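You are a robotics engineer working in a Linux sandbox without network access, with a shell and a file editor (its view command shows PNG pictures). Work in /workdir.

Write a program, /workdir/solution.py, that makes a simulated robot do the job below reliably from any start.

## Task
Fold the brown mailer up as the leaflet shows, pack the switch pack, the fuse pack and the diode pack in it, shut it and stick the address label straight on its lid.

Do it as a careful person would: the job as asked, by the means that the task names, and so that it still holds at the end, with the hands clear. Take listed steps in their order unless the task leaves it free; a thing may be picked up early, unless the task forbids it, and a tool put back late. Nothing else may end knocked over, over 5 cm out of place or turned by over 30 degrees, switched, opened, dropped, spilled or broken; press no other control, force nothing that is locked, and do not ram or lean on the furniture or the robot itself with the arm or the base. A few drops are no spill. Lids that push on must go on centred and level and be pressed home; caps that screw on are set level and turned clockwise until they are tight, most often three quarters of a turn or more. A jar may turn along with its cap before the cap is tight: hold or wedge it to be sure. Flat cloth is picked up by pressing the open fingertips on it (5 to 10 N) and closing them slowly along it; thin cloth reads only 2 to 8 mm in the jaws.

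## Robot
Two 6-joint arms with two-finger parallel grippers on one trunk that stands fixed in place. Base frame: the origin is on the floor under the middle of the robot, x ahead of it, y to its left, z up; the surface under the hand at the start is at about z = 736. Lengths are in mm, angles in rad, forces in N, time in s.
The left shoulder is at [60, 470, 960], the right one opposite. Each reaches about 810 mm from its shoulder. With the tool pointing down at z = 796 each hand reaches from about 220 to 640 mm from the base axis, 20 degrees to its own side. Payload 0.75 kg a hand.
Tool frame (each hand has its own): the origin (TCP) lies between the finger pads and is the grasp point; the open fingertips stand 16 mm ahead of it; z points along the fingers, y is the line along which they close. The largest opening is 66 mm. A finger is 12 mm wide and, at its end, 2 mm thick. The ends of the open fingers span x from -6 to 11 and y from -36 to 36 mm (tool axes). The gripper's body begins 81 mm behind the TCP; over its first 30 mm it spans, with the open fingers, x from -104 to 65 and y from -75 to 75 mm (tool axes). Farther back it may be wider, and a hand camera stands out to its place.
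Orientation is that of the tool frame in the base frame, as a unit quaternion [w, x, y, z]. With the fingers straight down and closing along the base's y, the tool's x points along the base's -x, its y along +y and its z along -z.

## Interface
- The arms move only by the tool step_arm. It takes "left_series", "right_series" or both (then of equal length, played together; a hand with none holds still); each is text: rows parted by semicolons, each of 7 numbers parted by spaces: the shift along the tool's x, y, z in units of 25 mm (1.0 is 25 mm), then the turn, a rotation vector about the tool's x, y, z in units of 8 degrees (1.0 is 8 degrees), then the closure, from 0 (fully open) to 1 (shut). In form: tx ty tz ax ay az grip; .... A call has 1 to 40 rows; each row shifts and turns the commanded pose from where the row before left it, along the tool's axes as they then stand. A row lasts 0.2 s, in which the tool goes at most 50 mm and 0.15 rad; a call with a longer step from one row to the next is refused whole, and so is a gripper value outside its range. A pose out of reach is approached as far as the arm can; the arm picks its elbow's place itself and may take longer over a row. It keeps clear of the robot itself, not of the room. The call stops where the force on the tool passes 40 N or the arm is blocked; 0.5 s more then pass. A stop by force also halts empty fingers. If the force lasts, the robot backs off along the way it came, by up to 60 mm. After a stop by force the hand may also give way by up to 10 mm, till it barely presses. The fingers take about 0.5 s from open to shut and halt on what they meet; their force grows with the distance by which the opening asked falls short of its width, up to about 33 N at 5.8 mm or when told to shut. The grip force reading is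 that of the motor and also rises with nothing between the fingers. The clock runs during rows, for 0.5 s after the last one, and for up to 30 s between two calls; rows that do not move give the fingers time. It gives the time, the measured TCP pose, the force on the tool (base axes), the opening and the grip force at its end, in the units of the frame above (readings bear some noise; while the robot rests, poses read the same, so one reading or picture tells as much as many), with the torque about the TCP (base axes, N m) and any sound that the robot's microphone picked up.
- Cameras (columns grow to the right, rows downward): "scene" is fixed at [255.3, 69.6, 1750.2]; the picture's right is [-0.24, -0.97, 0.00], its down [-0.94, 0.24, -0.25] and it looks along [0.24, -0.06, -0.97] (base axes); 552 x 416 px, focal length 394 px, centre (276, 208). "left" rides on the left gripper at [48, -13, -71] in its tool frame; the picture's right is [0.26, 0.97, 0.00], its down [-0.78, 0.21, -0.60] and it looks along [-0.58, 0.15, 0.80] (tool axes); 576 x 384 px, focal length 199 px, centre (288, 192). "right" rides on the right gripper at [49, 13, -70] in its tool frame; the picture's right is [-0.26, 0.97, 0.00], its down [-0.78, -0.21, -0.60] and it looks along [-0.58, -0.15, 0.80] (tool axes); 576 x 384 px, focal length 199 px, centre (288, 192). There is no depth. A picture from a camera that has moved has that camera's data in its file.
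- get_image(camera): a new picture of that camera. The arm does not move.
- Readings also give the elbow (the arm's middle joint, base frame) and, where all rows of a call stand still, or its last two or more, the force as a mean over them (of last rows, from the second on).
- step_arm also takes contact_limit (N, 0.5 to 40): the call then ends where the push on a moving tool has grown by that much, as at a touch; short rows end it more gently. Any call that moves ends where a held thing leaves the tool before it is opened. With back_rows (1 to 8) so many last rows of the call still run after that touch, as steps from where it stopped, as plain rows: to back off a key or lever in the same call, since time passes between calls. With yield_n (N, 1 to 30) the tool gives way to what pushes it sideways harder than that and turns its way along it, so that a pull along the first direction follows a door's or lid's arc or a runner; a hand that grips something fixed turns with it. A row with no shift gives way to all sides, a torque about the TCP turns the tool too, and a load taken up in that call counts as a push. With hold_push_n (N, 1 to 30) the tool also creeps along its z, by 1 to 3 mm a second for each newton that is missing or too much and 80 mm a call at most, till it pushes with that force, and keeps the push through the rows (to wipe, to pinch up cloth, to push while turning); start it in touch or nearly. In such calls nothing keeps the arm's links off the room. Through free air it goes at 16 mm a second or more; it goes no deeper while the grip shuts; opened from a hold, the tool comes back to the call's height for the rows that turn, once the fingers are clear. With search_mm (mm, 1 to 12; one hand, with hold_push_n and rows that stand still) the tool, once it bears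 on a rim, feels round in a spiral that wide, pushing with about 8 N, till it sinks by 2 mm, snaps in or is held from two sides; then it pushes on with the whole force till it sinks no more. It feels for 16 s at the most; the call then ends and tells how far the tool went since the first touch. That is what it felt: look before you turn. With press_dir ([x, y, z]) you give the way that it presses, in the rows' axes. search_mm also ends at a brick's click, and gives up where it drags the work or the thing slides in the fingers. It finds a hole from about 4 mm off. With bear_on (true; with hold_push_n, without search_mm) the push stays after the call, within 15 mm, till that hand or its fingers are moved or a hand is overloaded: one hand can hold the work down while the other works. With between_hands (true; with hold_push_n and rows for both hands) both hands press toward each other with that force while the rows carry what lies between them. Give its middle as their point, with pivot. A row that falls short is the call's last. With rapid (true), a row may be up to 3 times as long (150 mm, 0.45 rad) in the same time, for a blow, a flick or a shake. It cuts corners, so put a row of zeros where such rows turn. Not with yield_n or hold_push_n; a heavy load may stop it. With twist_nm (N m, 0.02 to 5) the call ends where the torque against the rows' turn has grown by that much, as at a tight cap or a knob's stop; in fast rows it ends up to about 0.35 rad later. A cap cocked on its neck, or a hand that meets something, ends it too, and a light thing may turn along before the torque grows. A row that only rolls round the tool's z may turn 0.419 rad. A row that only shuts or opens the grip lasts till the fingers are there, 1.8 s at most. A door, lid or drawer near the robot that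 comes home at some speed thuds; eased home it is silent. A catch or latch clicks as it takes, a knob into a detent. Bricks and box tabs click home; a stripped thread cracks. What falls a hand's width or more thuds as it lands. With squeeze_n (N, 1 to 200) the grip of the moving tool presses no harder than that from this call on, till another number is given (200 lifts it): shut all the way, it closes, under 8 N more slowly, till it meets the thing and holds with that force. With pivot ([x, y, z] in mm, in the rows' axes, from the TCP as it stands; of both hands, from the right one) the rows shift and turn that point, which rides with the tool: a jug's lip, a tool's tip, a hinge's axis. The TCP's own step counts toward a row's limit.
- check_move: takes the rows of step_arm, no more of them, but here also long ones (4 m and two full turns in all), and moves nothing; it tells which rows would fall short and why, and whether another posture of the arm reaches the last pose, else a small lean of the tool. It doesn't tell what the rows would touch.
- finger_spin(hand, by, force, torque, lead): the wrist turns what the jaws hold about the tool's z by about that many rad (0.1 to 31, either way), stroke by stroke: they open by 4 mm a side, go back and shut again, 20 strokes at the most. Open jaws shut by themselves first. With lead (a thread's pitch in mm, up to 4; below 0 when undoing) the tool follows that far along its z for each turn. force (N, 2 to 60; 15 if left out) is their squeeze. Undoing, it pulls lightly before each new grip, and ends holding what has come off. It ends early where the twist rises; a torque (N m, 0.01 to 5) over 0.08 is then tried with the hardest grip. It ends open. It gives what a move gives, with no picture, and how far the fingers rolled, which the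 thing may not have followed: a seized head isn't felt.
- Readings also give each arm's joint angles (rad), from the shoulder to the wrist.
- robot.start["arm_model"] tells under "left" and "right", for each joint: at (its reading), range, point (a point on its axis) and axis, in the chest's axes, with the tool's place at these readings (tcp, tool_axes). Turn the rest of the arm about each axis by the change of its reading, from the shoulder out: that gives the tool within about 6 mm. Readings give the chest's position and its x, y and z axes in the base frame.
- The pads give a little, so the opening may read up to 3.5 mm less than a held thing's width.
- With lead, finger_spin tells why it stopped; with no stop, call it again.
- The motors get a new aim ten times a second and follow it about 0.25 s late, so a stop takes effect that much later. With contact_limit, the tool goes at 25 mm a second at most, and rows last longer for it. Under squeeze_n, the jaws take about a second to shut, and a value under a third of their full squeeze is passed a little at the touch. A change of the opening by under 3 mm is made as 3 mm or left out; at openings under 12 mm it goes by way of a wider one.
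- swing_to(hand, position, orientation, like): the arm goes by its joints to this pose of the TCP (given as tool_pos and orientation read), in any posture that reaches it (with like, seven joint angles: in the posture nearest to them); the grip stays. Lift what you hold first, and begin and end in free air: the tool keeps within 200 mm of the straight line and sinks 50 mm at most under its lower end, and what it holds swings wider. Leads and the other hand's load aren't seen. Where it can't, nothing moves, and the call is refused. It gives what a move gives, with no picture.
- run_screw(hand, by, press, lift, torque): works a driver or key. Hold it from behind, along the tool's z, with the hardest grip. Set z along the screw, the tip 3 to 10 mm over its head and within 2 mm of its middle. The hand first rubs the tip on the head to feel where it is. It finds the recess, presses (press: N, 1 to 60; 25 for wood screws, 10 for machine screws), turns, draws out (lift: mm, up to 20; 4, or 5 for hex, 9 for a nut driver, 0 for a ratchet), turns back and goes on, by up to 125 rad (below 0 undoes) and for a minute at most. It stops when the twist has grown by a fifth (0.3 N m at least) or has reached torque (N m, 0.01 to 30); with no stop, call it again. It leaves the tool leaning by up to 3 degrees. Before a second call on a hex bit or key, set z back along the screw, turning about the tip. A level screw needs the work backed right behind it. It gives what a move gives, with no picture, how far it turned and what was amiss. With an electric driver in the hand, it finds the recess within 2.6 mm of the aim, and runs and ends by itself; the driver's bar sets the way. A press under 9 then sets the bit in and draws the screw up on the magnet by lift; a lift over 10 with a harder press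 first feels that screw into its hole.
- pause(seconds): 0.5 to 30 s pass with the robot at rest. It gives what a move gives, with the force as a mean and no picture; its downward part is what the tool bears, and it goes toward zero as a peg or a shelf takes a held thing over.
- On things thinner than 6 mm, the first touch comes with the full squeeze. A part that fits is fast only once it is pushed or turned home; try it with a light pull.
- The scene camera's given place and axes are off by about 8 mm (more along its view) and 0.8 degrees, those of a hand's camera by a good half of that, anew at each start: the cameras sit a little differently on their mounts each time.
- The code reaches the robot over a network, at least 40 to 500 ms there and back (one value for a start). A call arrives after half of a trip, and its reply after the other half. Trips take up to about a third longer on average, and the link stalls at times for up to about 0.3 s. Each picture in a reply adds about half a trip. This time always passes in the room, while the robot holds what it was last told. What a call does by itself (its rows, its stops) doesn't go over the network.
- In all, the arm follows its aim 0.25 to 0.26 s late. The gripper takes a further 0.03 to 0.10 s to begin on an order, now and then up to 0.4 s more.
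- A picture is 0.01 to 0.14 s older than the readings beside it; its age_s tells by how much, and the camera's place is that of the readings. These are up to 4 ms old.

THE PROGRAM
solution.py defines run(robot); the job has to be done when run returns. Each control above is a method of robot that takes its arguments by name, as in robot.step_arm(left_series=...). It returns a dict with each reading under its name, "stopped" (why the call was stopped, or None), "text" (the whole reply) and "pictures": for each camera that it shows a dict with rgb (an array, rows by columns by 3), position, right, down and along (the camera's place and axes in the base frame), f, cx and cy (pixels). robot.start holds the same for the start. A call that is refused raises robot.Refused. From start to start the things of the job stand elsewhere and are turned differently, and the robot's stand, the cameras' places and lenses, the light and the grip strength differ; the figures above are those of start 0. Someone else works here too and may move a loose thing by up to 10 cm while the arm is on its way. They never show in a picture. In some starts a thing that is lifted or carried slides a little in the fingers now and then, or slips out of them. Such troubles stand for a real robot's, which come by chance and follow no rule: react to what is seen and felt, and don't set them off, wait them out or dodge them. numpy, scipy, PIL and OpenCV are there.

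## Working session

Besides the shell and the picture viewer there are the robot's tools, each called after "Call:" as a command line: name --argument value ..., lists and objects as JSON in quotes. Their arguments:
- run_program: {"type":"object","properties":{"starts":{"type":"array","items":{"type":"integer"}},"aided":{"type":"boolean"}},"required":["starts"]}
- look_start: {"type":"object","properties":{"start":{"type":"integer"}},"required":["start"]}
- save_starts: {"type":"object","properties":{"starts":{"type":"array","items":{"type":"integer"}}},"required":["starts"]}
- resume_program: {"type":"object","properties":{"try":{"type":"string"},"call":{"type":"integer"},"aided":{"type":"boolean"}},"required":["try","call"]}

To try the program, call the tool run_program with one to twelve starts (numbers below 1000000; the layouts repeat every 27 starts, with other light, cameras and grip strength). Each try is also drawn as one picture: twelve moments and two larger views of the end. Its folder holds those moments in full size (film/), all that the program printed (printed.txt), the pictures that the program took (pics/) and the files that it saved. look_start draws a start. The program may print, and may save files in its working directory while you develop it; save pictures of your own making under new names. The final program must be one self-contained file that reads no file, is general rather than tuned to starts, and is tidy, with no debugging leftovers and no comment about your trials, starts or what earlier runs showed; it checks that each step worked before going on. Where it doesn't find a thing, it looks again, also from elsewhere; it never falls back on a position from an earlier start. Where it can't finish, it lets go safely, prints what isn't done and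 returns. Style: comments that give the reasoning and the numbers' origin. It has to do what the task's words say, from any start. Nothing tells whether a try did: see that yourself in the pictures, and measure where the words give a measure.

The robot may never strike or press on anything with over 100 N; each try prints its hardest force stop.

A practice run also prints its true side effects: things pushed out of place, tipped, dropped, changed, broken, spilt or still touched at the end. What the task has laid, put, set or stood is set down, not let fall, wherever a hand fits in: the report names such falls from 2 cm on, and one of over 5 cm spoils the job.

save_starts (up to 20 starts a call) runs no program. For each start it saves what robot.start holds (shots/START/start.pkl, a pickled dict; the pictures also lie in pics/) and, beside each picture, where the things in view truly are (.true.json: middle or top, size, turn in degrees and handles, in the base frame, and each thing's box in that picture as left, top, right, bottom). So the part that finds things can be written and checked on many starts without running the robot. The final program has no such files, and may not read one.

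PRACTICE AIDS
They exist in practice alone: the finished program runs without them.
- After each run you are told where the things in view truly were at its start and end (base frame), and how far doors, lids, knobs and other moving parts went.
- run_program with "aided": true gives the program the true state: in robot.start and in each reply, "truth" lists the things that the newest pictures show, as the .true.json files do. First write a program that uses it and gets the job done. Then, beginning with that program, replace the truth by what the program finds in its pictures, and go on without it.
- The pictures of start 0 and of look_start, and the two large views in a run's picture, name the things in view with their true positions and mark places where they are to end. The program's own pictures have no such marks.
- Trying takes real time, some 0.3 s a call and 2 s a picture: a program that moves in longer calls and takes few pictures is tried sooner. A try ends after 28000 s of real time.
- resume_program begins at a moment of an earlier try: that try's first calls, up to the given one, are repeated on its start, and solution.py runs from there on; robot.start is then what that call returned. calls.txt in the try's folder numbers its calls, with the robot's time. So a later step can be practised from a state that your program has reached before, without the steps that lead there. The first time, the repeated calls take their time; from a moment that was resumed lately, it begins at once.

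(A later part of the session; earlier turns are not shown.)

```bash
cd /workdir && wc -l src/*.py dev/*.py
```

```text
    22 src/00_head.py
    99 src/10_geometry.py
   154 src/20_mailer.py
    84 src/30_kinematics.py
   217 src/35_arms.py
   192 src/40_vision.py
   147 src/50_room.py
   186 src/55_strokes.py
   171 src/58_planning.py
   177 src/60_bench.py
   149 src/65_handling.py
    44 src/70_folding.py
    56 dev/aid.py
    80 dev/base.py
    21 dev/cal1.py
    27 dev/cal2.py
    17 dev/cal3.py
    34 dev/cal4.py
    18 dev/cal5.py
    20 dev/col.py
     4 dev/ed.py
    58 dev/hooks.py
    10 dev/lg.py
    31 dev/mkrooms.py
    29 dev/mock.py
   125 dev/mot.py
    53 dev/rect0.py
    49 dev/rect1.py
    12 dev/sheet.py
     9 dev/st.py
    21 dev/t1.py
     5 dev/t10.py
    28 dev/t11.py
     9 dev/t12.py
    26 dev/t2.py
    32 dev/t3.py
    13 dev/t4.py
    13 dev/t5.py
    19 dev/t6.py
    12 dev/t7.py
    20 dev/t8.py
    12 dev/t9.py
    20 dev/tr.py
    13 dev/util.py
     8 dev/x_back.py
     7 dev/x_cal.py
    30 dev/x_lag.py
     9 dev/x_park.py
    32 dev/x_pry.py
  2624 total
```

```bash
cd /workdir && cat dev/x_pry.py && cat dev/st.py
```

```text
ROWS=[]
def trial(b,name,el,inset,N,S,P,depth,speed,yaw,clear,N2):
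    rig=b.rig; st=prying(b.shape,name,(25,-25),14)
    st.ways.cost[:]=4*(abs(-st.ways.axes[:,2,2]-sind(el))>.01)+b.random.uniform(0,1,len(st.ways.cost))
    part,=b.engage(Task([st])); arm=part.arm; out=rotate(b.mailer.pose,PANELS[name].outward); f=part.stroke.ways.finger[part.way]
    hover,down,up,*_=[k._replace(tool=shift(out*(inset-7+clear-2.5)/2)@k.tool,gap=k.gap+7-inset+clear-2.5) for k in b.keys(part)]
    t0=-depth*57.3/down.gap; c=apply(down.tool,fingertip(f,down.gap)); down=down._replace(tool=shift(4.75*abs(sind(yaw))*out)@turn(Z,yaw,c)@down.tool)
    D=lambda t:turn(rotate(b.mailer.pose,hinge_axis(name)),t+2.5,apply(down.tool,fingertip(-f,down.gap))-inset*out-2*Z)@down.tool
    rig.move(Path(arm).wait(.4,gap=down.gap-8).wait(gap=down.gap).line(shift(7*Z)@D(t0),60)); rig.settle(arm,within=1.5); o={}
    def rec(k):
        g=arm.reading('gripper_width'); h=tipm(b,arm,-f,g); e=tipm(b,arm,f,g); Q=PANELS[name]
        tau=(backward(arm.shoulder,arm.sent)-backward(arm.shoulder,arm.reported())+SAG*sum(arm.torques(l,p*Z,-w*Z) for l,p,w in WEIGHTS))*STIFFNESS
        F=np.linalg.lstsq(np.array([arm.torques(6,TIP,v) for v in (np.cross(out,Z),-out,-Z)]).T,tau,rcond=None)[0]
        o.update({n+k:float(v) for n,v in dict(g=g,s=arm.reading('grip_force'),a=SPY.angles().get(name,-9),dz=h[2]-e[2],h=(h-Q.hinge)@Q.outward,e=(e-Q.hinge)@Q.outward-flap_length(name),Fl=F[0],Fi=F[1],Fn=F[2]).items()})
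    try:
        rig.move(Path(arm).line(D(t0),15).wait(.6,push=-N*Z)); rec('0')
        down=down._replace(tool=shift(apply(arm.tool(),fingertip(-f,down.gap))-apply(down.tool,fingertip(-f,down.gap)))@down.tool); arm.trim[:3]=0
        rig.move(Path(arm).line(D(t0),15).wait(gap=down.gap-clear-9).wait(1.0,push=-N*Z-P*out).wait(.4,push=-N2*Z-P*out),squeeze_n=S); rec('1')
        rig.move(Path(arm).line(D(10),speed,fingertip(f,down.gap))); rec('2')
        rig.move(Path(arm).line(D(0),60,fingertip(f,down.gap)))
    except Setback: pass
    rig.move(Path(arm).wait(push=NO_PUSH).by(6*Z,20,gap=OPEN).line(hover.tool),squeeze_n=200)
    ROWS.append(dict(o,name=name,el=np.degrees(np.arcsin(-part.stroke.ways.axes[part.way,2,2])),lean=float(part.stroke.ways.axes[part.way,2,0]),inset=inset,N=N,N2=N2,S=S,P=P,depth=depth,speed=speed,yaw=yaw,clear=clear,f=f,arm=arm.name,
        radial=float(unit((c-arm.shoulder)*LEVEL)@out),reach=float(norm((c-arm.shoulder)*LEVEL))))
    pickle.dump(ROWS,open('rows.pkl','wb'))
def main(robot):
    b=begin(robot,Handler); r=np.random.default_rng(int(b.mailer.pose[0,3])); u=r.uniform
    for name in ('front wall','tuck'):
        for k in range(2 if 'MOCK' in globals() else 45):
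            N=u(10,28)
            try: trial(b,name,r.choice([55,70,90]),u(4,9),N,u(5,15),u(-2,9),u(1.9,3.3),r.choice([6,15,60]),r.choice([0,0,8,-8]),u(1.5,3.5),N*r.choice([1,1,.7]))
            except Setback as e: log(e); b.recover()
import pickle,glob,sys,numpy as np
R=[dict(r,start=int(f.split('start')[1].split('/')[0])) for f in glob.glob(f'/workdir/runs/{sys.argv[1]}*/rows.pkl') for r in pickle.load(open(f,'rb')) if 'a2' in r]
ok=np.array([r['a2']>7 or (r['a2']==-9 and r['s2']>4) for r in R]); print(len(R),ok.mean())
for r in R: r['slid']=r['g0']-r['e0']-r['g1']; r['lat']=abs(r['Fl1']); r['SN']=r['S']/r['N2']
for k in sys.argv[2:] or 'start name arm f el lean speed yaw inset N N2 S SN P depth clear radial reach dz0 dz1 h1 e0 e1 s1 slid lat Fi1 Fn1'.split():
    v=np.array([r[k] for r in R]); 
    if v.dtype.kind=='f': v=v.round(2)
    if len(set(v))<7: print(k,*[f'{x}:{ok[v==x].sum()}/{(v==x).sum()}' for x in sorted(set(v))])
    else: print(k,*[f'{v[i].mean():.1f}:{ok[i].mean():.2f}' for i in np.array_split(np.argsort(v),5)])
```

```bash
cd /workdir
cat src/00_head.py src/10_geometry.py src/20_mailer.py src/35_arms.py
```

```text
"""Fold the brown mailer, pack it, shut it and label it.

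Lengths are in mm and forces in N.  Joint angles are in rad, all other angles
in degrees.  A pose is a 4 x 4 matrix; most helpers also take stacks of them.
"""
import copy
import itertools
from collections import namedtuple

import cv2
import numpy as np
from scipy import ndimage, optimize, sparse
from scipy.sparse.csgraph import dijkstra
from scipy.spatial.transform import Rotation


class Setback(Exception):
    """A step went wrong in such a way that a new look and a new try may help."""


class GiveUp(Exception):
    """The job cannot be finished."""
# ---------------------------------------------------------------------------
# Geometry
# ---------------------------------------------------------------------------

X, Y, Z = np.eye(3)
LEVEL = np.array([1.0, 1.0, 0.0])


def norm(v):
    return np.linalg.norm(v, axis=-1)


def unit(v):
    v = np.asarray(v, float)
    return v / np.maximum(norm(v), 1e-12)[..., None]


def dot(a, b):
    return (np.asarray(a) * b).sum(-1)


def sind(angle):
    return np.sin(np.radians(angle))


def cosd(angle):
    return np.cos(np.radians(angle))


def wrap(angle, period=360.0):
    return (angle + period / 2) % period - period / 2


def pose_of(axes=np.eye(3), origin=np.zeros(3)):
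    axes, origin = np.asarray(axes, float), np.asarray(origin, float)
    pose = np.zeros(np.broadcast_shapes(axes.shape[:-2], origin.shape[:-1]) + (4, 4))
    pose[..., :3, :3], pose[..., :3, 3], pose[..., 3, 3] = axes, origin, 1
    return pose


def shift(offset):
    return pose_of(origin=offset)


def rotate(pose, vector):
    return np.einsum('...ij,...j->...i', pose[..., :3, :3], np.asarray(vector, float))


def apply(pose, point):
    return rotate(pose, point) + pose[..., :3, 3]


def inverse(pose):
    back = pose_of(np.swapaxes(pose[..., :3, :3], -1, -2))
    back[..., :3, 3] = -rotate(back, pose[..., :3, 3])
    return back


def turn(axis, angle, through=np.zeros(3)):
    """Rotation about a line."""
    k = np.cross(np.eye(3), axis)
    angle = np.asarray(angle, float)[..., None, None]
    pose = pose_of(np.eye(3) + sind(angle) * k + (1 - cosd(angle)) * (k @ k))
    pose[..., :3, 3] = through - rotate(pose, through)
    return pose


def nudge(twist):
    """The small motion given by a rotation vector (rad) and a shift."""
    return pose_of(Rotation.from_rotvec(twist[..., :3]).as_matrix(), twist[..., 3:])


def twist_of(pose):
    return np.concatenate([Rotation.from_matrix(pose[..., :3, :3]).as_rotvec(), pose[..., :3, 3]], -1)


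def lying(x, y, z, yaw):
    """The pose of a thing that lies level."""
    return shift(np.stack(np.broadcast_arrays(x, y, z), -1)) @ turn(Z, yaw)


def heading(vector):
    return np.degrees(np.arctan2(vector[..., 1], vector[..., 0]))


def yaw_of(pose):
    return heading(pose[..., :3, 0])


def between(a, b, share, point=np.zeros(3)):
    """Poses from a to b in which the given point of the body goes straight."""
    share = np.asarray(share, float)[:, None]
    axes = a @ nudge(share * twist_of(inverse(a) @ b))
    return placed(axes, point, (1 - share) * apply(a, point) + share * apply(b, point))


def placed(orientation, point, target):
    """The pose with this orientation that has the body's point at the target."""
    return pose_of(orientation[..., :3, :3], target - rotate(orientation, point))
# ---------------------------------------------------------------------------
# The mailer
# ---------------------------------------------------------------------------
# Its frame lies on the table under the middle of the bottom, with x along the
# long side and y toward the lid.  The outlines are the die-cut shape of the
# flat blank in that frame.  Hinges lie halfway up the card, and their angles
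# count from flat (0) toward the finished box (90).

CARD = 3.0
MID = CARD / 2
SIDES = {'right': 1, 'left': -1}

Panel = namedtuple('Panel', 'parent hinge outward outline')


def mirrored(half):
    return half + [(-x, y) for x, y in half[::-1] if x]


def die_cut():
    panels = {}

    def add(name, parent, hinge, outward, outline, flip=(1, 1)):
        outline = np.array(outline, float) * flip
        if cv2.contourArea(outline.astype(np.float32), True) < 0:
            outline = outline[::-1]
        panels[name] = Panel(parent, np.r_[np.multiply(hinge, flip), MID],
                             np.r_[np.multiply(outward, flip), 0.0], outline)

    add('bottom', None, (0, 0), (0, 1), mirrored([(83.2, -51.5), (83.2, 51.5)]))
    add('front wall', 'bottom', (0, -51.5), (0, -1),
        mirrored([(0, -103.3), (7.5, -106.2), (11.3, -114.3), (80, -114.3), (80, -51.5)]))
    add('back wall', 'bottom', (0, 51.5), (0, 1), mirrored([(80, 51.5), (80, 114.5)]))
    add('lid', 'back wall', (0, 114.5), (0, 1), mirrored([(72.3, 114.5), (72.3, 213.8)]))
    add('tuck', 'lid', (0, 213.8), (0, 1),
        mirrored([(67.5, 213.8), (67.5, 251), (64.9, 261), (57.5, 268.3), (47.5, 271)]))
    for side, sx in SIDES.items():
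        for end, sy in (('back', 1), ('front', -1)):
            add(f'{side} {end} ear', f'{end} wall', (80, 83), (1, 0),
                [(80, 54.8), (124.5, 54.8), (127.5, 58), (127.5, 96.5), (102.5, 111.2), (80, 112.5)], (sx, sy))
        add(f'{side} outer wall', 'bottom', (83.2, 0), (1, 0),
            [(83.2, -53), (146.4, -53), (146.4, 53), (83.2, 53)], (sx, 1))
        add(f'{side} wall top', f'{side} outer wall', (146.4, 0), (1, 0),
            [(146.4, -49.5), (153, -49.5), (153, 49.5), (146.4, 49.5)], (sx, 1))
        add(f'{side} inner wall', f'{side} wall top', (153, 0), (1, 0),
            [(153, -49), (215, -46), (215, 46), (153, 49)], (sx, 1))
        add(f'{side} wing', 'lid', (72.3, 163), (1, 0),
            [(72.3, 116.9), (88, 121.3), (98, 127), (112.3, 140.6), (125.9, 159.4), (125.9, 188.9),
             (72.3, 208.3)], (sx, 1))
    return panels


PANELS = die_cut()
NAMES = list(PANELS)


def hinge_axis(name):
    return np.cross(PANELS[name].outward, Z)


def carried_by(name):
    """The panel and all that hang on it."""
    return [name] + [n for child in NAMES if PANELS[child].parent == name for n in carried_by(child)]


def edge_samples(spacing=4.0):
    """Points along every panel's outline: their panel, place and outward normal."""
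    rows = []
    for index, panel in enumerate(PANELS.values()):
        for a, b in zip(panel.outline, np.roll(panel.outline, -1, 0)):
            count = int(norm(b - a) / spacing)
            along = unit(b - a)
            rows += [[index, *(a + (b - a) * (k + 1) / (count + 1)), MID, along[1], -along[0], 0]
                     for k in range(count)]
    rows = np.array(rows)
    return rows[:, 0].astype(int), rows[:, 1:4], rows[:, 4:]


def panel_chart(scale=2, reach=280):
    """A function that tells which panel a point of the flat blank is on (-1: none)."""
    chart = np.zeros((2 * reach * scale,) * 2, np.uint8)
    for index, panel in enumerate(PANELS.values()):
        cv2.fillPoly(chart, [np.rint((panel.outline + reach) * scale).astype(np.int32)], index + 1)

    def lookup(points):
        cell = np.clip(np.rint((points[..., :2] + reach) * scale), 0, len(chart) - 1).astype(int)
        return chart[cell[..., 1], cell[..., 0]].astype(int) - 1
    return lookup


def hull_sides(outline):
    """The outward normals of a convex hull's sides, and a point on each."""
    hull = cv2.convexHull(outline.astype(np.float32))[:, 0]
    hull = np.c_[hull, np.zeros(len(hull))]
    return unit(np.cross(np.roll(hull, -1, 0) - hull, Z)), hull


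EDGE_PANEL, EDGE_POINT, EDGE_NORMAL = edge_samples()
panel_at = panel_chart()
PANEL_SIDES = {name: hull_sides(panel.outline) for name, panel in PANELS.items()}


class Mailer:
    """Where the mailer lies and how far each of its hinges is bent."""

    def __init__(self, pose=np.eye(4), angles=None):
        self.pose = pose
        self.angles = {**dict.fromkeys(NAMES, 0.0), **(angles or {})}
        self.frame = {None: pose}
        for name, panel in PANELS.items():
            self.frame[name] = self.frame[panel.parent] @ turn(hinge_axis(name), self.angles[name], panel.hinge)
        self.frames = np.array([self.frame[name] for name in NAMES])

    def at(self, pose):
        return Mailer(pose, self.angles)

    def bent(self, angles):
        return Mailer(self.pose, {**self.angles, **angles})

    def slope(self, name):
        """The sum of the hinges' angles from the bottom out to this panel."""
        return self.angles[name] + self.slope(PANELS[name].parent) if name else 0.0

    def locked(self, side):
        """Whether this side's wall is rolled in all the way."""
        return self.slope(f'{side} inner wall') > 255

    def corners(self, name):
        outline = PANELS[name].outline
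        return apply(self.frame[name], np.c_[outline, np.full(len(outline), MID)])

    def cast(self, eye, points):
        """For rays from the eye through the points: the first panel hit (-1: none)
        and how far behind the point that is."""
        back = inverse(self.frames)
        start = apply(back, eye)[:, None]
        ray = (points - eye) @ self.frames[:, :3, :3]
        share = (MID - start[..., 2]) / np.where(abs(ray[..., 2]) < 1e-9, 1e-9, ray[..., 2])
        hit = panel_at(start + share[..., None] * ray) == np.arange(len(NAMES))[:, None]
        share = np.where(hit & (share > 0), share, np.inf)
        first = share.min(0)
        return np.where(first < np.inf, share.argmin(0), -1), (first - 1) * norm(points - eye)

    def distance(self, points, names=NAMES):
        """From each point to the nearest of these panels; it comes out a little short off their corners."""
        flat = np.ascontiguousarray(points.reshape(-1, 3).T, np.float32)
        nearest = np.full(flat.shape[1], np.inf, np.float32)
        for name in names:
            normals, corners = PANEL_SIDES[name]
            normals = rotate(self.frame[name], np.vstack([Z, normals]))
            offsets = dot(normals, apply(self.frame[name], np.vstack([MID * Z, corners])))
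            beyond = np.float32(normals) @ flat - np.float32(offsets)[:, None]
            nearest = np.minimum(nearest, np.maximum(abs(beyond[0]) - MID, 0) ** 2 + beyond[1:].max(0, initial=0) ** 2)
        return np.sqrt(nearest).reshape(points.shape[:-1])
# ---------------------------------------------------------------------------
# Driving the arms
# ---------------------------------------------------------------------------

# The servos are springs (N m per rad): to push, a joint is sent past its place.
STIFFNESS = np.array([170.0, 250.0, 230.0, 70.0, 150.0, 25.0])
# The weights of upper arm, forearm and hand: the joint that carries each, its place along the link, and N.
WEIGHTS = (1, 200, 7.8), (2, 170, 7.4), (5, 80, 8.8)
# A joint sags under its load, and friction, which grows with the load, leaves it short of its command.
SAG = np.array([2, 3, 2, 2, 2, 2]) / 1000  # rad per N m
FRICTION = np.array([2.5, 2, 2, 2.5, 4.5, 2.5]) / 1000  # rad
LOAD_FRICTION = np.array([1.9, 2.1, 1.4, 1.9, 1.9, 1.9]) / 1000  # rad per N m
MOTOR_LOW = np.array([-3.0, -1.7, 0.1, -3.04, 0.15, -3.04])
MOTOR_HIGH = np.array([3.0, 1.405, 2.88, 3.04, 2.19, 3.04])
ROW_SECONDS, ROW_SHIFT, ROW_TURN, CALL_ROWS = 0.2, 49.0, 0.147, 40
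NO_PUSH = np.zeros(3)

# One step of a path: joints, opening of the fingers, force that the tip exerts.
Row = namedtuple('Row', 'q gap push')


class Arm:
    """One arm.  Its joint angles are the true ones: the readings plus their calibrated errors."""

    def __init__(self, name, reply):
        self.name, self.shoulder, self.reply = name, SHOULDER[name], reply
        self.nominal_mount = inverse(self.reported()) @ camera_pose(reply['pictures'][name])
        self.set_errors(np.zeros(18))
        self.gap = min(self.reading('gripper_width'), OPEN)
        self.habits = np.zeros((2, 6))  # this arm's own extra sag and friction, as shares of the usual friction
        self.restart()

    def set_errors(self, errors):
        """Errors of the joints' zeros, of the camera's mount and of the arm's foot, six each."""
        self.zero = errors[:6]
        self.mount = self.nominal_mount @ nudge(errors[6:12])
        self.foot = self.usual_foot = shift(self.shoulder) @ nudge(errors[12:]) @ shift(-self.shoulder)

    def restart(self):
        """Go on from the measured pose."""
        self.sent, self.q = self.reported(), self.joints()
        self.sense, self.trim, self.push = np.zeros(6), np.zeros(6), NO_PUSH

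    def reading(self, key):
        return np.array(self.reply[f'{self.name}_{key}'], float)

    def reported(self):
        axes = Rotation.from_quat(np.roll(self.reading('orientation'), -1))
        return pose_of(axes.as_matrix(), self.reading('tool_pos'))

    def joints(self):
        return backward(self.shoulder, self.reported()) + self.zero

    def tool(self, q=None):
        """The tool's true pose, at the measured joints unless others are given."""
        return self.foot @ forward(self.shoulder, self.joints() if q is None else q)

    def solve(self, tool):
        return backward(self.shoulder, inverse(self.foot) @ tool)

    def balls(self, q, gap, which=slice(None)):
        frames = link_frames(self.shoulder, q)
        return np.concatenate([moved_balls(self.foot @ frames[-1], hand_balls(gap)[which]),
                               moved_balls(self.foot @ frames[2], FOREARM_BALLS)], -2)

    def torques(self, link, point, force):
        """What a force at this point of a link (6: the tool) does to the joints, in N m."""
        frames = np.array(link_frames(self.shoulder, self.q))
        moments = np.cross(apply(frames[link], point) - frames[:6, :3, 3], force) / 1000
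        return dot(rotate(frames[:6], JOINT_AXES), moments) * (np.arange(6) <= link)

    def command(self, row):
        """The pose to ask for so that the arm ends up at the row's joints with the row's push."""
        self.sense = np.clip(self.sense + (row.q - self.q) / 0.001, -1, 1)
        self.q, self.gap, self.push = row
        load = sum(self.torques(link, place * Z, -weight * Z) for link, place, weight in WEIGHTS)
        effort = self.torques(6, TIP, row.push)
        # Pressing down takes the arm's weight off the joints, and with it most of their friction.
        self.friction, rubbing = (FRICTION + LOAD_FRICTION * abs(net) for net in (load, load - effort))
        lead = (self.friction * self.habits[0] - SAG * load + rubbing * self.sense * (1 + self.habits[1])
                + effort / STIFFNESS + self.trim)
        return forward(self.shoulder, np.clip(row.q - self.zero + lead, MOTOR_LOW, MOTOR_HIGH))

    def learn(self):
        """After a long move through free air: adapt to how far it missed."""
        miss = np.clip((self.q - self.joints()) / self.friction, -1, 1)
        self.habits += 0.1 * np.array([miss, miss * self.sense])


class Path:
    """Rows for one arm, built up from where it was last sent."""

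    def __init__(self, arm):
        self.arm, self.rows = arm, []
        self.last = Row(arm.q, arm.gap, arm.push)

    def through(self, joints, gap=None, push=None):
        """Opening and push change evenly on the way."""
        first = self.last
        gap, push = first.gap if gap is None else gap, first.push if push is None else np.asarray(push)
        for k, q in enumerate(joints, 1):
            share = k / len(joints)
            self.last = Row(q, first.gap + (gap - first.gap) * share, first.push + (push - first.push) * share)
            self.rows.append(self.last)
        return self

    def line(self, tool, speed=100.0, point=TIP, gap=None, push=None):
        start = self.arm.tool(self.last.q)
        rows = max(norm(apply(tool, point) - apply(start, point)) / (speed * ROW_SECONDS),
                   norm(twist_of(inverse(start) @ tool)[:3]) / 0.1)
        joints = self.arm.solve(between(start, tool, np.linspace(0, 1, int(rows) + 2)[1:], point))
        if joint_margin(joints).min() < -0.06 or abs(np.diff([self.last.q, *joints], axis=0)).max() > 0.6:
            raise Setback(f'the {self.arm.name} arm cannot follow a line')
        return self.through(joints, gap, push)

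    def by(self, offset, speed=100.0, **changes):
        return self.line(shift(offset) @ self.arm.tool(self.last.q), speed, **changes)

    def wait(self, seconds=ROW_SECONDS, **changes):
        return self.through([self.last.q] * round(seconds / ROW_SECONDS), **changes)


def joint_line(a, b):
    """Joints from a (left out) to b, in steps of at most 35 mm and 0.13 rad of the tool."""
    tools = forward(np.zeros(3), np.linspace(a, b, 13))
    steps = twist_of(inverse(tools[:-1]) @ tools[1:])
    rows = 12 * max(norm(steps[:, :3]).max() / 0.13, norm(steps[:, 3:]).max() / 35)
    return np.linspace(a, b, int(max(rows, abs(b - a).max() / 0.2)) + 2)[1:]


class Rig:
    """The robot's two arms and three cameras."""

    def __init__(self, robot):
        self.robot = robot
        self.left, self.right = self.arms = [Arm(name, robot.start) for name in SHOULDER]
        self.scene_pose = camera_pose(robot.start['pictures']['scene'])
        self.table_colours = {}
        self.table_z = 736.0  # from the robot's description; calibration replaces it
        self.heard = ''
        self.resynchronise()

    def other(self, arm):
        return self.right if arm is self.left else self.left

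    def take(self, reply):
        for arm in self.arms:
            arm.reply = reply
        self.heard += ''.join(line for line in reply['text'].splitlines() if 'sound' in line)

    def move(self, *paths, **options):
        """Play the paths of one or both arms together."""
        paths = [path for path in paths if path.rows]
        if not paths:
            return
        for path in paths:
            joints, gaps, _ = map(np.array, zip(*path.rows))
            tools = path.arm.tool(joints)
            if (apply(tools, TIP)[:, 2] - abs(tools[:, 2, 1]) * gaps / 2).min() < self.table_z - 6:
                raise Setback('a move would have led into the table')
        series = {path.arm.name + '_series': [] for path in paths}
        # The last row is given twice, so that the arm is at rest when it is read.
        for k in range(max(len(path.rows) for path in paths) + 1):
            goals = [path.arm.command(path.rows[min(k, len(path.rows) - 1)]) for path in paths]
            steps = np.array([twist_of(inverse(path.arm.sent) @ goal) for path, goal in zip(paths, goals)])
            parts = int(max(norm(steps[:, :3]).max() / ROW_TURN, norm(steps[:, 3:]).max() / ROW_SHIFT)) + 1
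            for path, goal, rows in zip(paths, goals, series.values()):
                arm = path.arm
                for pose in between(arm.sent, goal, np.linspace(0, 1, parts + 1)[1:]):
                    step = twist_of(inverse(arm.sent) @ pose)
                    numbers = (*step[3:] / 25, *np.degrees(step[:3]) / 8, np.clip(1 - arm.gap / OPEN, 0, 1))
                    rows.append(' '.join(f'{number:.6f}' for number in numbers))
                    arm.sent = pose
        for first in range(0, max(map(len, series.values())), CALL_ROWS):
            reply = self.robot.step_arm(**options, **{key: ';'.join(rows[first:first + CALL_ROWS])
                                                      for key, rows in series.items()})
            self.take(reply)
            if reply['stopped'] or 'out of reach' in reply['text']:
                self.resynchronise()
                raise Setback(f"a move was cut short ({str(reply['stopped'] or 'out of reach')[:60]})")

    def resynchronise(self):
        """Rows are relative, so the commanded pose has to be known.  A swing to where the tool is sets it."""
        for arm in self.arms:
            arm.restart()
            try:
                self.take(self.robot.swing_to(
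                    hand=arm.name, position=arm.sent[:3, 3].tolist(), like=arm.reading('joint angles').tolist(),
                    orientation=np.roll(Rotation.from_matrix(arm.sent[:3, :3]).as_quat(), 1).tolist()))
            except self.robot.Refused:
                pass

    def pause(self, seconds):
        self.take(self.robot.pause(seconds=seconds))

    def settle(self, *arms, within=0.8):
        """In free air: correct what friction has left of the last move."""
        for _ in range(6):
            paths = []
            for arm in arms:
                goal, now = arm.q, arm.joints()
                if norm(apply(arm.tool(now), TIP) - apply(arm.tool(goal), TIP)) > within:
                    # Joints within a count of their encoders are left alone.  About half of an error is chance.
                    off = (goal - now) * (abs(goal - now) > [0.0012, 0.0012, 0.0015, 0.004, 0.003, 0.01])
                    arm.q, arm.trim = goal - off, np.clip(arm.trim + off / 2, -0.02, 0.02)
                    paths.append(Path(arm).through([goal]))
            if not paths:
                return
            self.move(*paths)

    def view(self, arm=None):
        """A new picture from an arm's camera, or from the scene camera."""
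        name = arm.name if arm else 'scene'
        picture = self.robot.get_image(camera=name)['pictures'][name]
        if name not in self.table_colours:
            self.table_colours[name] = table_colour(picture)
        return View(picture, arm.tool() @ arm.mount if arm else self.scene_pose, self.table_colours[name])
```

```bash
cd /workdir && cat > dev/st2.py <<'E'
import pickle,glob,sys,numpy as np
R=[dict(r,start=int(f.split('start')[1].split('/')[0])) for f in glob.glob(f'/workdir/runs/{sys.argv[1]}*/rows.pkl') for r in pickle.load(open(f,'rb')) if 'a2' in r]
for r in R: r['ok']=r['a2']>7 or (r['a2']==-9 and r['s2']>4); r['slid']=r['g0']-r['e0']-r['g1']
import collections
G=collections.defaultdict(list)
for r in R: G[r['start'],r['name'],r['arm']].append(r)
for k,v in sorted(G.items()):
    m=lambda n:np.median([r[n] for r in v])
    print(k,sum(r['ok'] for r in v),len(v),*[f'{n}={m(n):.1f}' for n in 'radial reach slid Fl1 Fi1 Fn1 Fl2 Fi2 Fn2 e0 h1'.split()],'s/S %.2f'%np.median([r['s1']/r['S'] for r in v]), 'noslid',sum(r['slid']<2.5 for r in v))
E
python3 dev/st2.py 049
```

```text
(0, 'front wall', 'right') 0 45 radial=-0.0 reach=456.0 slid=6.6 Fl1=1.2 Fi1=3.5 Fn1=19.4 Fl2=1.7 Fi2=3.7 Fn2=19.3 e0=2.9 h1=11.9 s/S 0.51 noslid 7
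(0, 'tuck', 'right') 1 41 radial=0.4 reach=458.5 slid=6.0 Fl1=-6.6 Fi1=-1.5 Fn1=22.3 Fl2=-5.1 Fi2=-1.6 Fn2=16.7 e0=3.1 h1=9.5 s/S 0.67 noslid 11
(3, 'front wall', 'left') 0 12 radial=-0.0 reach=606.0 slid=7.6 Fl1=5.6 Fi1=4.3 Fn1=18.0 Fl2=8.9 Fi2=4.7 Fn2=19.2 e0=3.1 h1=12.3 s/S 0.23 noslid 1
(3, 'front wall', 'right') 9 31 radial=1.0 reach=537.9 slid=1.0 Fl1=-1.1 Fi1=-1.4 Fn1=18.2 Fl2=-0.8 Fi2=0.9 Fn2=15.6 e0=3.3 h1=8.6 s/S 0.80 noslid 20
(3, 'tuck', 'right') 15 45 radial=-0.6 reach=293.6 slid=4.1 Fl1=2.3 Fi1=1.4 Fn1=9.5 Fl2=2.9 Fi2=1.1 Fn2=10.9 e0=3.3 h1=10.6 s/S 0.73 noslid 16
(6, 'front wall', 'right') 1 45 radial=-0.3 reach=378.7 slid=6.3 Fl1=0.0 Fi1=2.4 Fn1=17.5 Fl2=2.0 Fi2=2.8 Fn2=18.4 e0=2.4 h1=9.7 s/S 0.58 noslid 13
(8, 'front wall', 'right') 2 45 radial=-0.3 reach=383.1 slid=4.2 Fl1=-0.4 Fi1=4.1 Fn1=19.1 Fl2=-1.2 Fi2=4.2 Fn2=18.8 e0=3.7 h1=12.7 s/S 0.71 noslid 16
(8, 'tuck', 'left') 8 11 radial=-0.6 reach=600.2 slid=2.9 Fl1=0.9 Fi1=7.3 Fn1=17.2 Fl2=1.9 Fi2=6.1 Fn2=16.8 e0=2.1 h1=10.5 s/S 0.77 noslid 4
(8, 'tuck', 'right') 19 34 radial=0.8 reach=542.8 slid=1.0 Fl1=1.5 Fi1=0.7 Fn1=17.4 Fl2=-0.8 Fi2=3.8 Fn2=13.3 e0=3.0 h1=9.4 s/S 0.80 noslid 24
```

```bash
cd /workdir && cat >> dev/st2.py <<'E'
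def tab(R,key,f,n=6):
    v=np.array([key(r) for r in R]); y=np.array([f(r) for r in R],float)
    print(len(R),*[f'{v[i].mean():.2f}:{y[i].mean():.2f}' for i in np.array_split(np.argsort(v),n)])
T=[r for r in R if abs(r['radial'])<.5]; Q=[r for r in R if abs(r['radial'])>=.5]
print('slide vs S/N'); 
for S in T,Q: tab(S,lambda r:r['S']/r['N'],lambda r:r['slid'],8)
print('slide vs P'); 
for S in T,Q: tab(S,lambda r:r['P'],lambda r:r['slid'])
print('ok vs ratio')
ratio=lambda r:(r['Fn1']*r['h1']/60+1.2)/max(r['s1']+r['Fi1']/2,.1)
for S in T,Q: tab(S,ratio,lambda r:r['ok'],10)
print('e1 vs s1'); tab(R,lambda r:r['s1'],lambda r:r['e1'],8)
for r in sorted(T,key=ratio)[:16]: print(r['start'],r['name'][:2],*[f'{n}={r[n]:.1f}' for n in 'lean yaw N S P s1 s2 g0 g1 g2 e0 e1 e2 h1 h2 dz0 dz1 a2'.split()])
E
python3 dev/st2.py 049 | tail -n +10
```

```text
slide vs S/N
179 0.26:3.00 0.34:3.73 0.40:3.56 0.49:5.39 0.56:4.55 0.67:5.89 0.80:6.76 1.09:7.52
130 0.28:0.43 0.37:1.39 0.47:2.75 0.54:3.45 0.60:2.72 0.66:3.48 0.80:4.58 0.97:7.12
slide vs P
179 -1.37:4.75 0.38:4.26 2.20:4.13 4.42:5.59 6.23:5.39 8.03:6.04
130 -1.01:2.04 0.80:3.45 2.92:3.79 4.67:3.17 6.25:3.59 7.75:3.21
ok vs ratio
179 0.28:0.11 0.40:0.06 0.49:0.06 0.59:0.00 0.67:0.00 0.74:0.06 0.87:0.00 1.07:0.00 1.43:0.00 5.31:0.00
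130 0.04:0.31 0.25:0.62 0.33:0.85 0.40:0.38 0.46:0.62 0.57:0.38 0.71:0.31 0.93:0.15 1.36:0.15 13.61:0.08
e1 vs s1
309 0.61:-6.62 2.68:-3.16 4.25:-0.77 5.40:-0.21 6.48:0.11 7.50:0.28 8.83:0.27 11.31:0.09
3 tu lean=-0.0 yaw=0.0 N=18.5 S=14.4 P=6.3 s1=12.0 s2=0.1 g0=52.3 g1=43.9 g2=40.1 e0=4.0 e1=2.3 e2=-8.3 h1=15.7 h2=9.4 dz0=3.2 dz1=2.6 a2=1.1
6 fr lean=0.6 yaw=0.0 N=20.8 S=12.7 P=6.7 s1=3.3 s2=0.0 g0=60.5 g1=51.1 g2=49.3 e0=1.5 e1=-13.7 e2=-16.7 h1=-1.9 h2=-2.6 dz0=2.5 dz1=2.4 a2=0.0
0 fr lean=0.0 yaw=-8.0 N=21.3 S=14.9 P=2.3 s1=14.2 s2=0.0 g0=61.6 g1=57.4 g2=49.8 e0=3.4 e1=0.3 e2=-4.3 h1=6.2 h2=9.8 dz0=2.2 dz1=2.2 a2=0.0
6 fr lean=0.0 yaw=0.0 N=21.3 S=12.5 P=0.8 s1=11.2 s2=0.1 g0=61.7 g1=58.0 g2=49.9 e0=2.5 e1=-0.4 e2=-5.4 h1=4.5 h2=8.3 dz0=2.5 dz1=2.5 a2=0.0
6 fr lean=0.3 yaw=-8.0 N=16.0 S=12.7 P=6.2 s1=10.8 s2=0.1 g0=58.0 g1=51.5 g2=46.5 e0=3.8 e1=-0.3 e2=-13.2 h1=11.6 h2=4.2 dz0=2.1 dz1=2.1 a2=0.0
8 fr lean=0.3 yaw=0.0 N=15.7 S=6.6 P=4.6 s1=7.0 s2=0.1 g0=56.0 g1=53.6 g2=46.3 e0=1.5 e1=-0.5 e2=-10.1 h1=8.7 h2=7.1 dz0=2.3 dz1=2.2 a2=0.0
3 tu lean=0.0 yaw=0.0 N=17.1 S=13.3 P=0.5 s1=12.5 s2=12.3 g0=51.9 g1=45.4 g2=45.1 e0=3.1 e1=0.2 e2=-1.4 h1=12.1 h2=11.4 dz0=3.1 dz1=2.6 a2=13.0
0 fr lean=0.3 yaw=0.0 N=11.2 S=12.1 P=8.7 s1=0.8 s2=0.1 g0=61.2 g1=49.0 g2=48.6 e0=2.9 e1=-19.7 e2=-21.4 h1=-5.8 h2=-6.7 dz0=2.4 dz1=2.9 a2=0.0
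8 fr lean=-0.3 yaw=0.0 N=22.4 S=12.0 P=-1.8 s1=10.9 s2=0.1 g0=59.4 g1=55.4 g2=47.9 e0=2.4 e1=-0.8 e2=-1.7 h1=6.6 h2=14.0 dz0=2.1 dz1=2.1 a2=0.0
0 fr lean=0.0 yaw=-8.0 N=16.5 S=8.9 P=-1.8 s1=7.9 s2=0.1 g0=60.0 g1=55.1 g2=48.3 e0=4.5 e1=0.6 e2=-0.9 h1=8.9 h2=14.7 dz0=2.4 dz1=2.6 a2=-0.0
6 fr lean=0.0 yaw=0.0 N=13.1 S=9.1 P=2.9 s1=3.1 s2=0.1 g0=58.3 g1=49.3 g2=47.4 e0=0.3 e1=-5.1 e2=-9.1 h1=8.4 h2=7.0 dz0=2.2 dz1=1.6 a2=0.0
0 fr lean=0.0 yaw=0.0 N=26.5 S=8.2 P=1.8 s1=9.1 s2=0.1 g0=60.0 g1=57.4 g2=50.9 e0=1.7 e1=-0.5 e2=-6.6 h1=5.0 h2=6.0 dz0=2.3 dz1=2.4 a2=0.0
8 fr lean=0.3 yaw=8.0 N=16.6 S=7.9 P=5.8 s1=6.2 s2=0.1 g0=58.3 g1=55.1 g2=47.9 e0=3.5 e1=0.8 e2=-8.9 h1=9.1 h2=7.1 dz0=2.3 dz1=2.3 a2=0.0
6 fr lean=0.3 yaw=-8.0 N=22.0 S=13.5 P=-0.4 s1=11.5 s2=0.1 g0=57.4 g1=52.1 g2=47.1 e0=2.5 e1=0.2 e2=-2.5 h1=11.5 h2=14.4 dz0=2.6 dz1=2.4 a2=0.0
8 fr lean=0.0 yaw=-8.0 N=19.8 S=14.1 P=-0.4 s1=13.2 s2=0.0 g0=57.2 g1=54.7 g2=47.0 e0=1.8 e1=0.4 e2=-3.2 h1=9.1 h2=13.8 dz0=2.7 dz1=2.6 a2=0.0
8 fr lean=-0.0 yaw=-8.0 N=25.3 S=9.6 P=7.0 s1=7.5 s2=0.1 g0=61.9 g1=57.8 g2=49.0 e0=3.9 e1=1.8 e2=-11.1 h1=7.4 h2=3.8 dz0=2.7 dz1=2.7 a2=0.0
```

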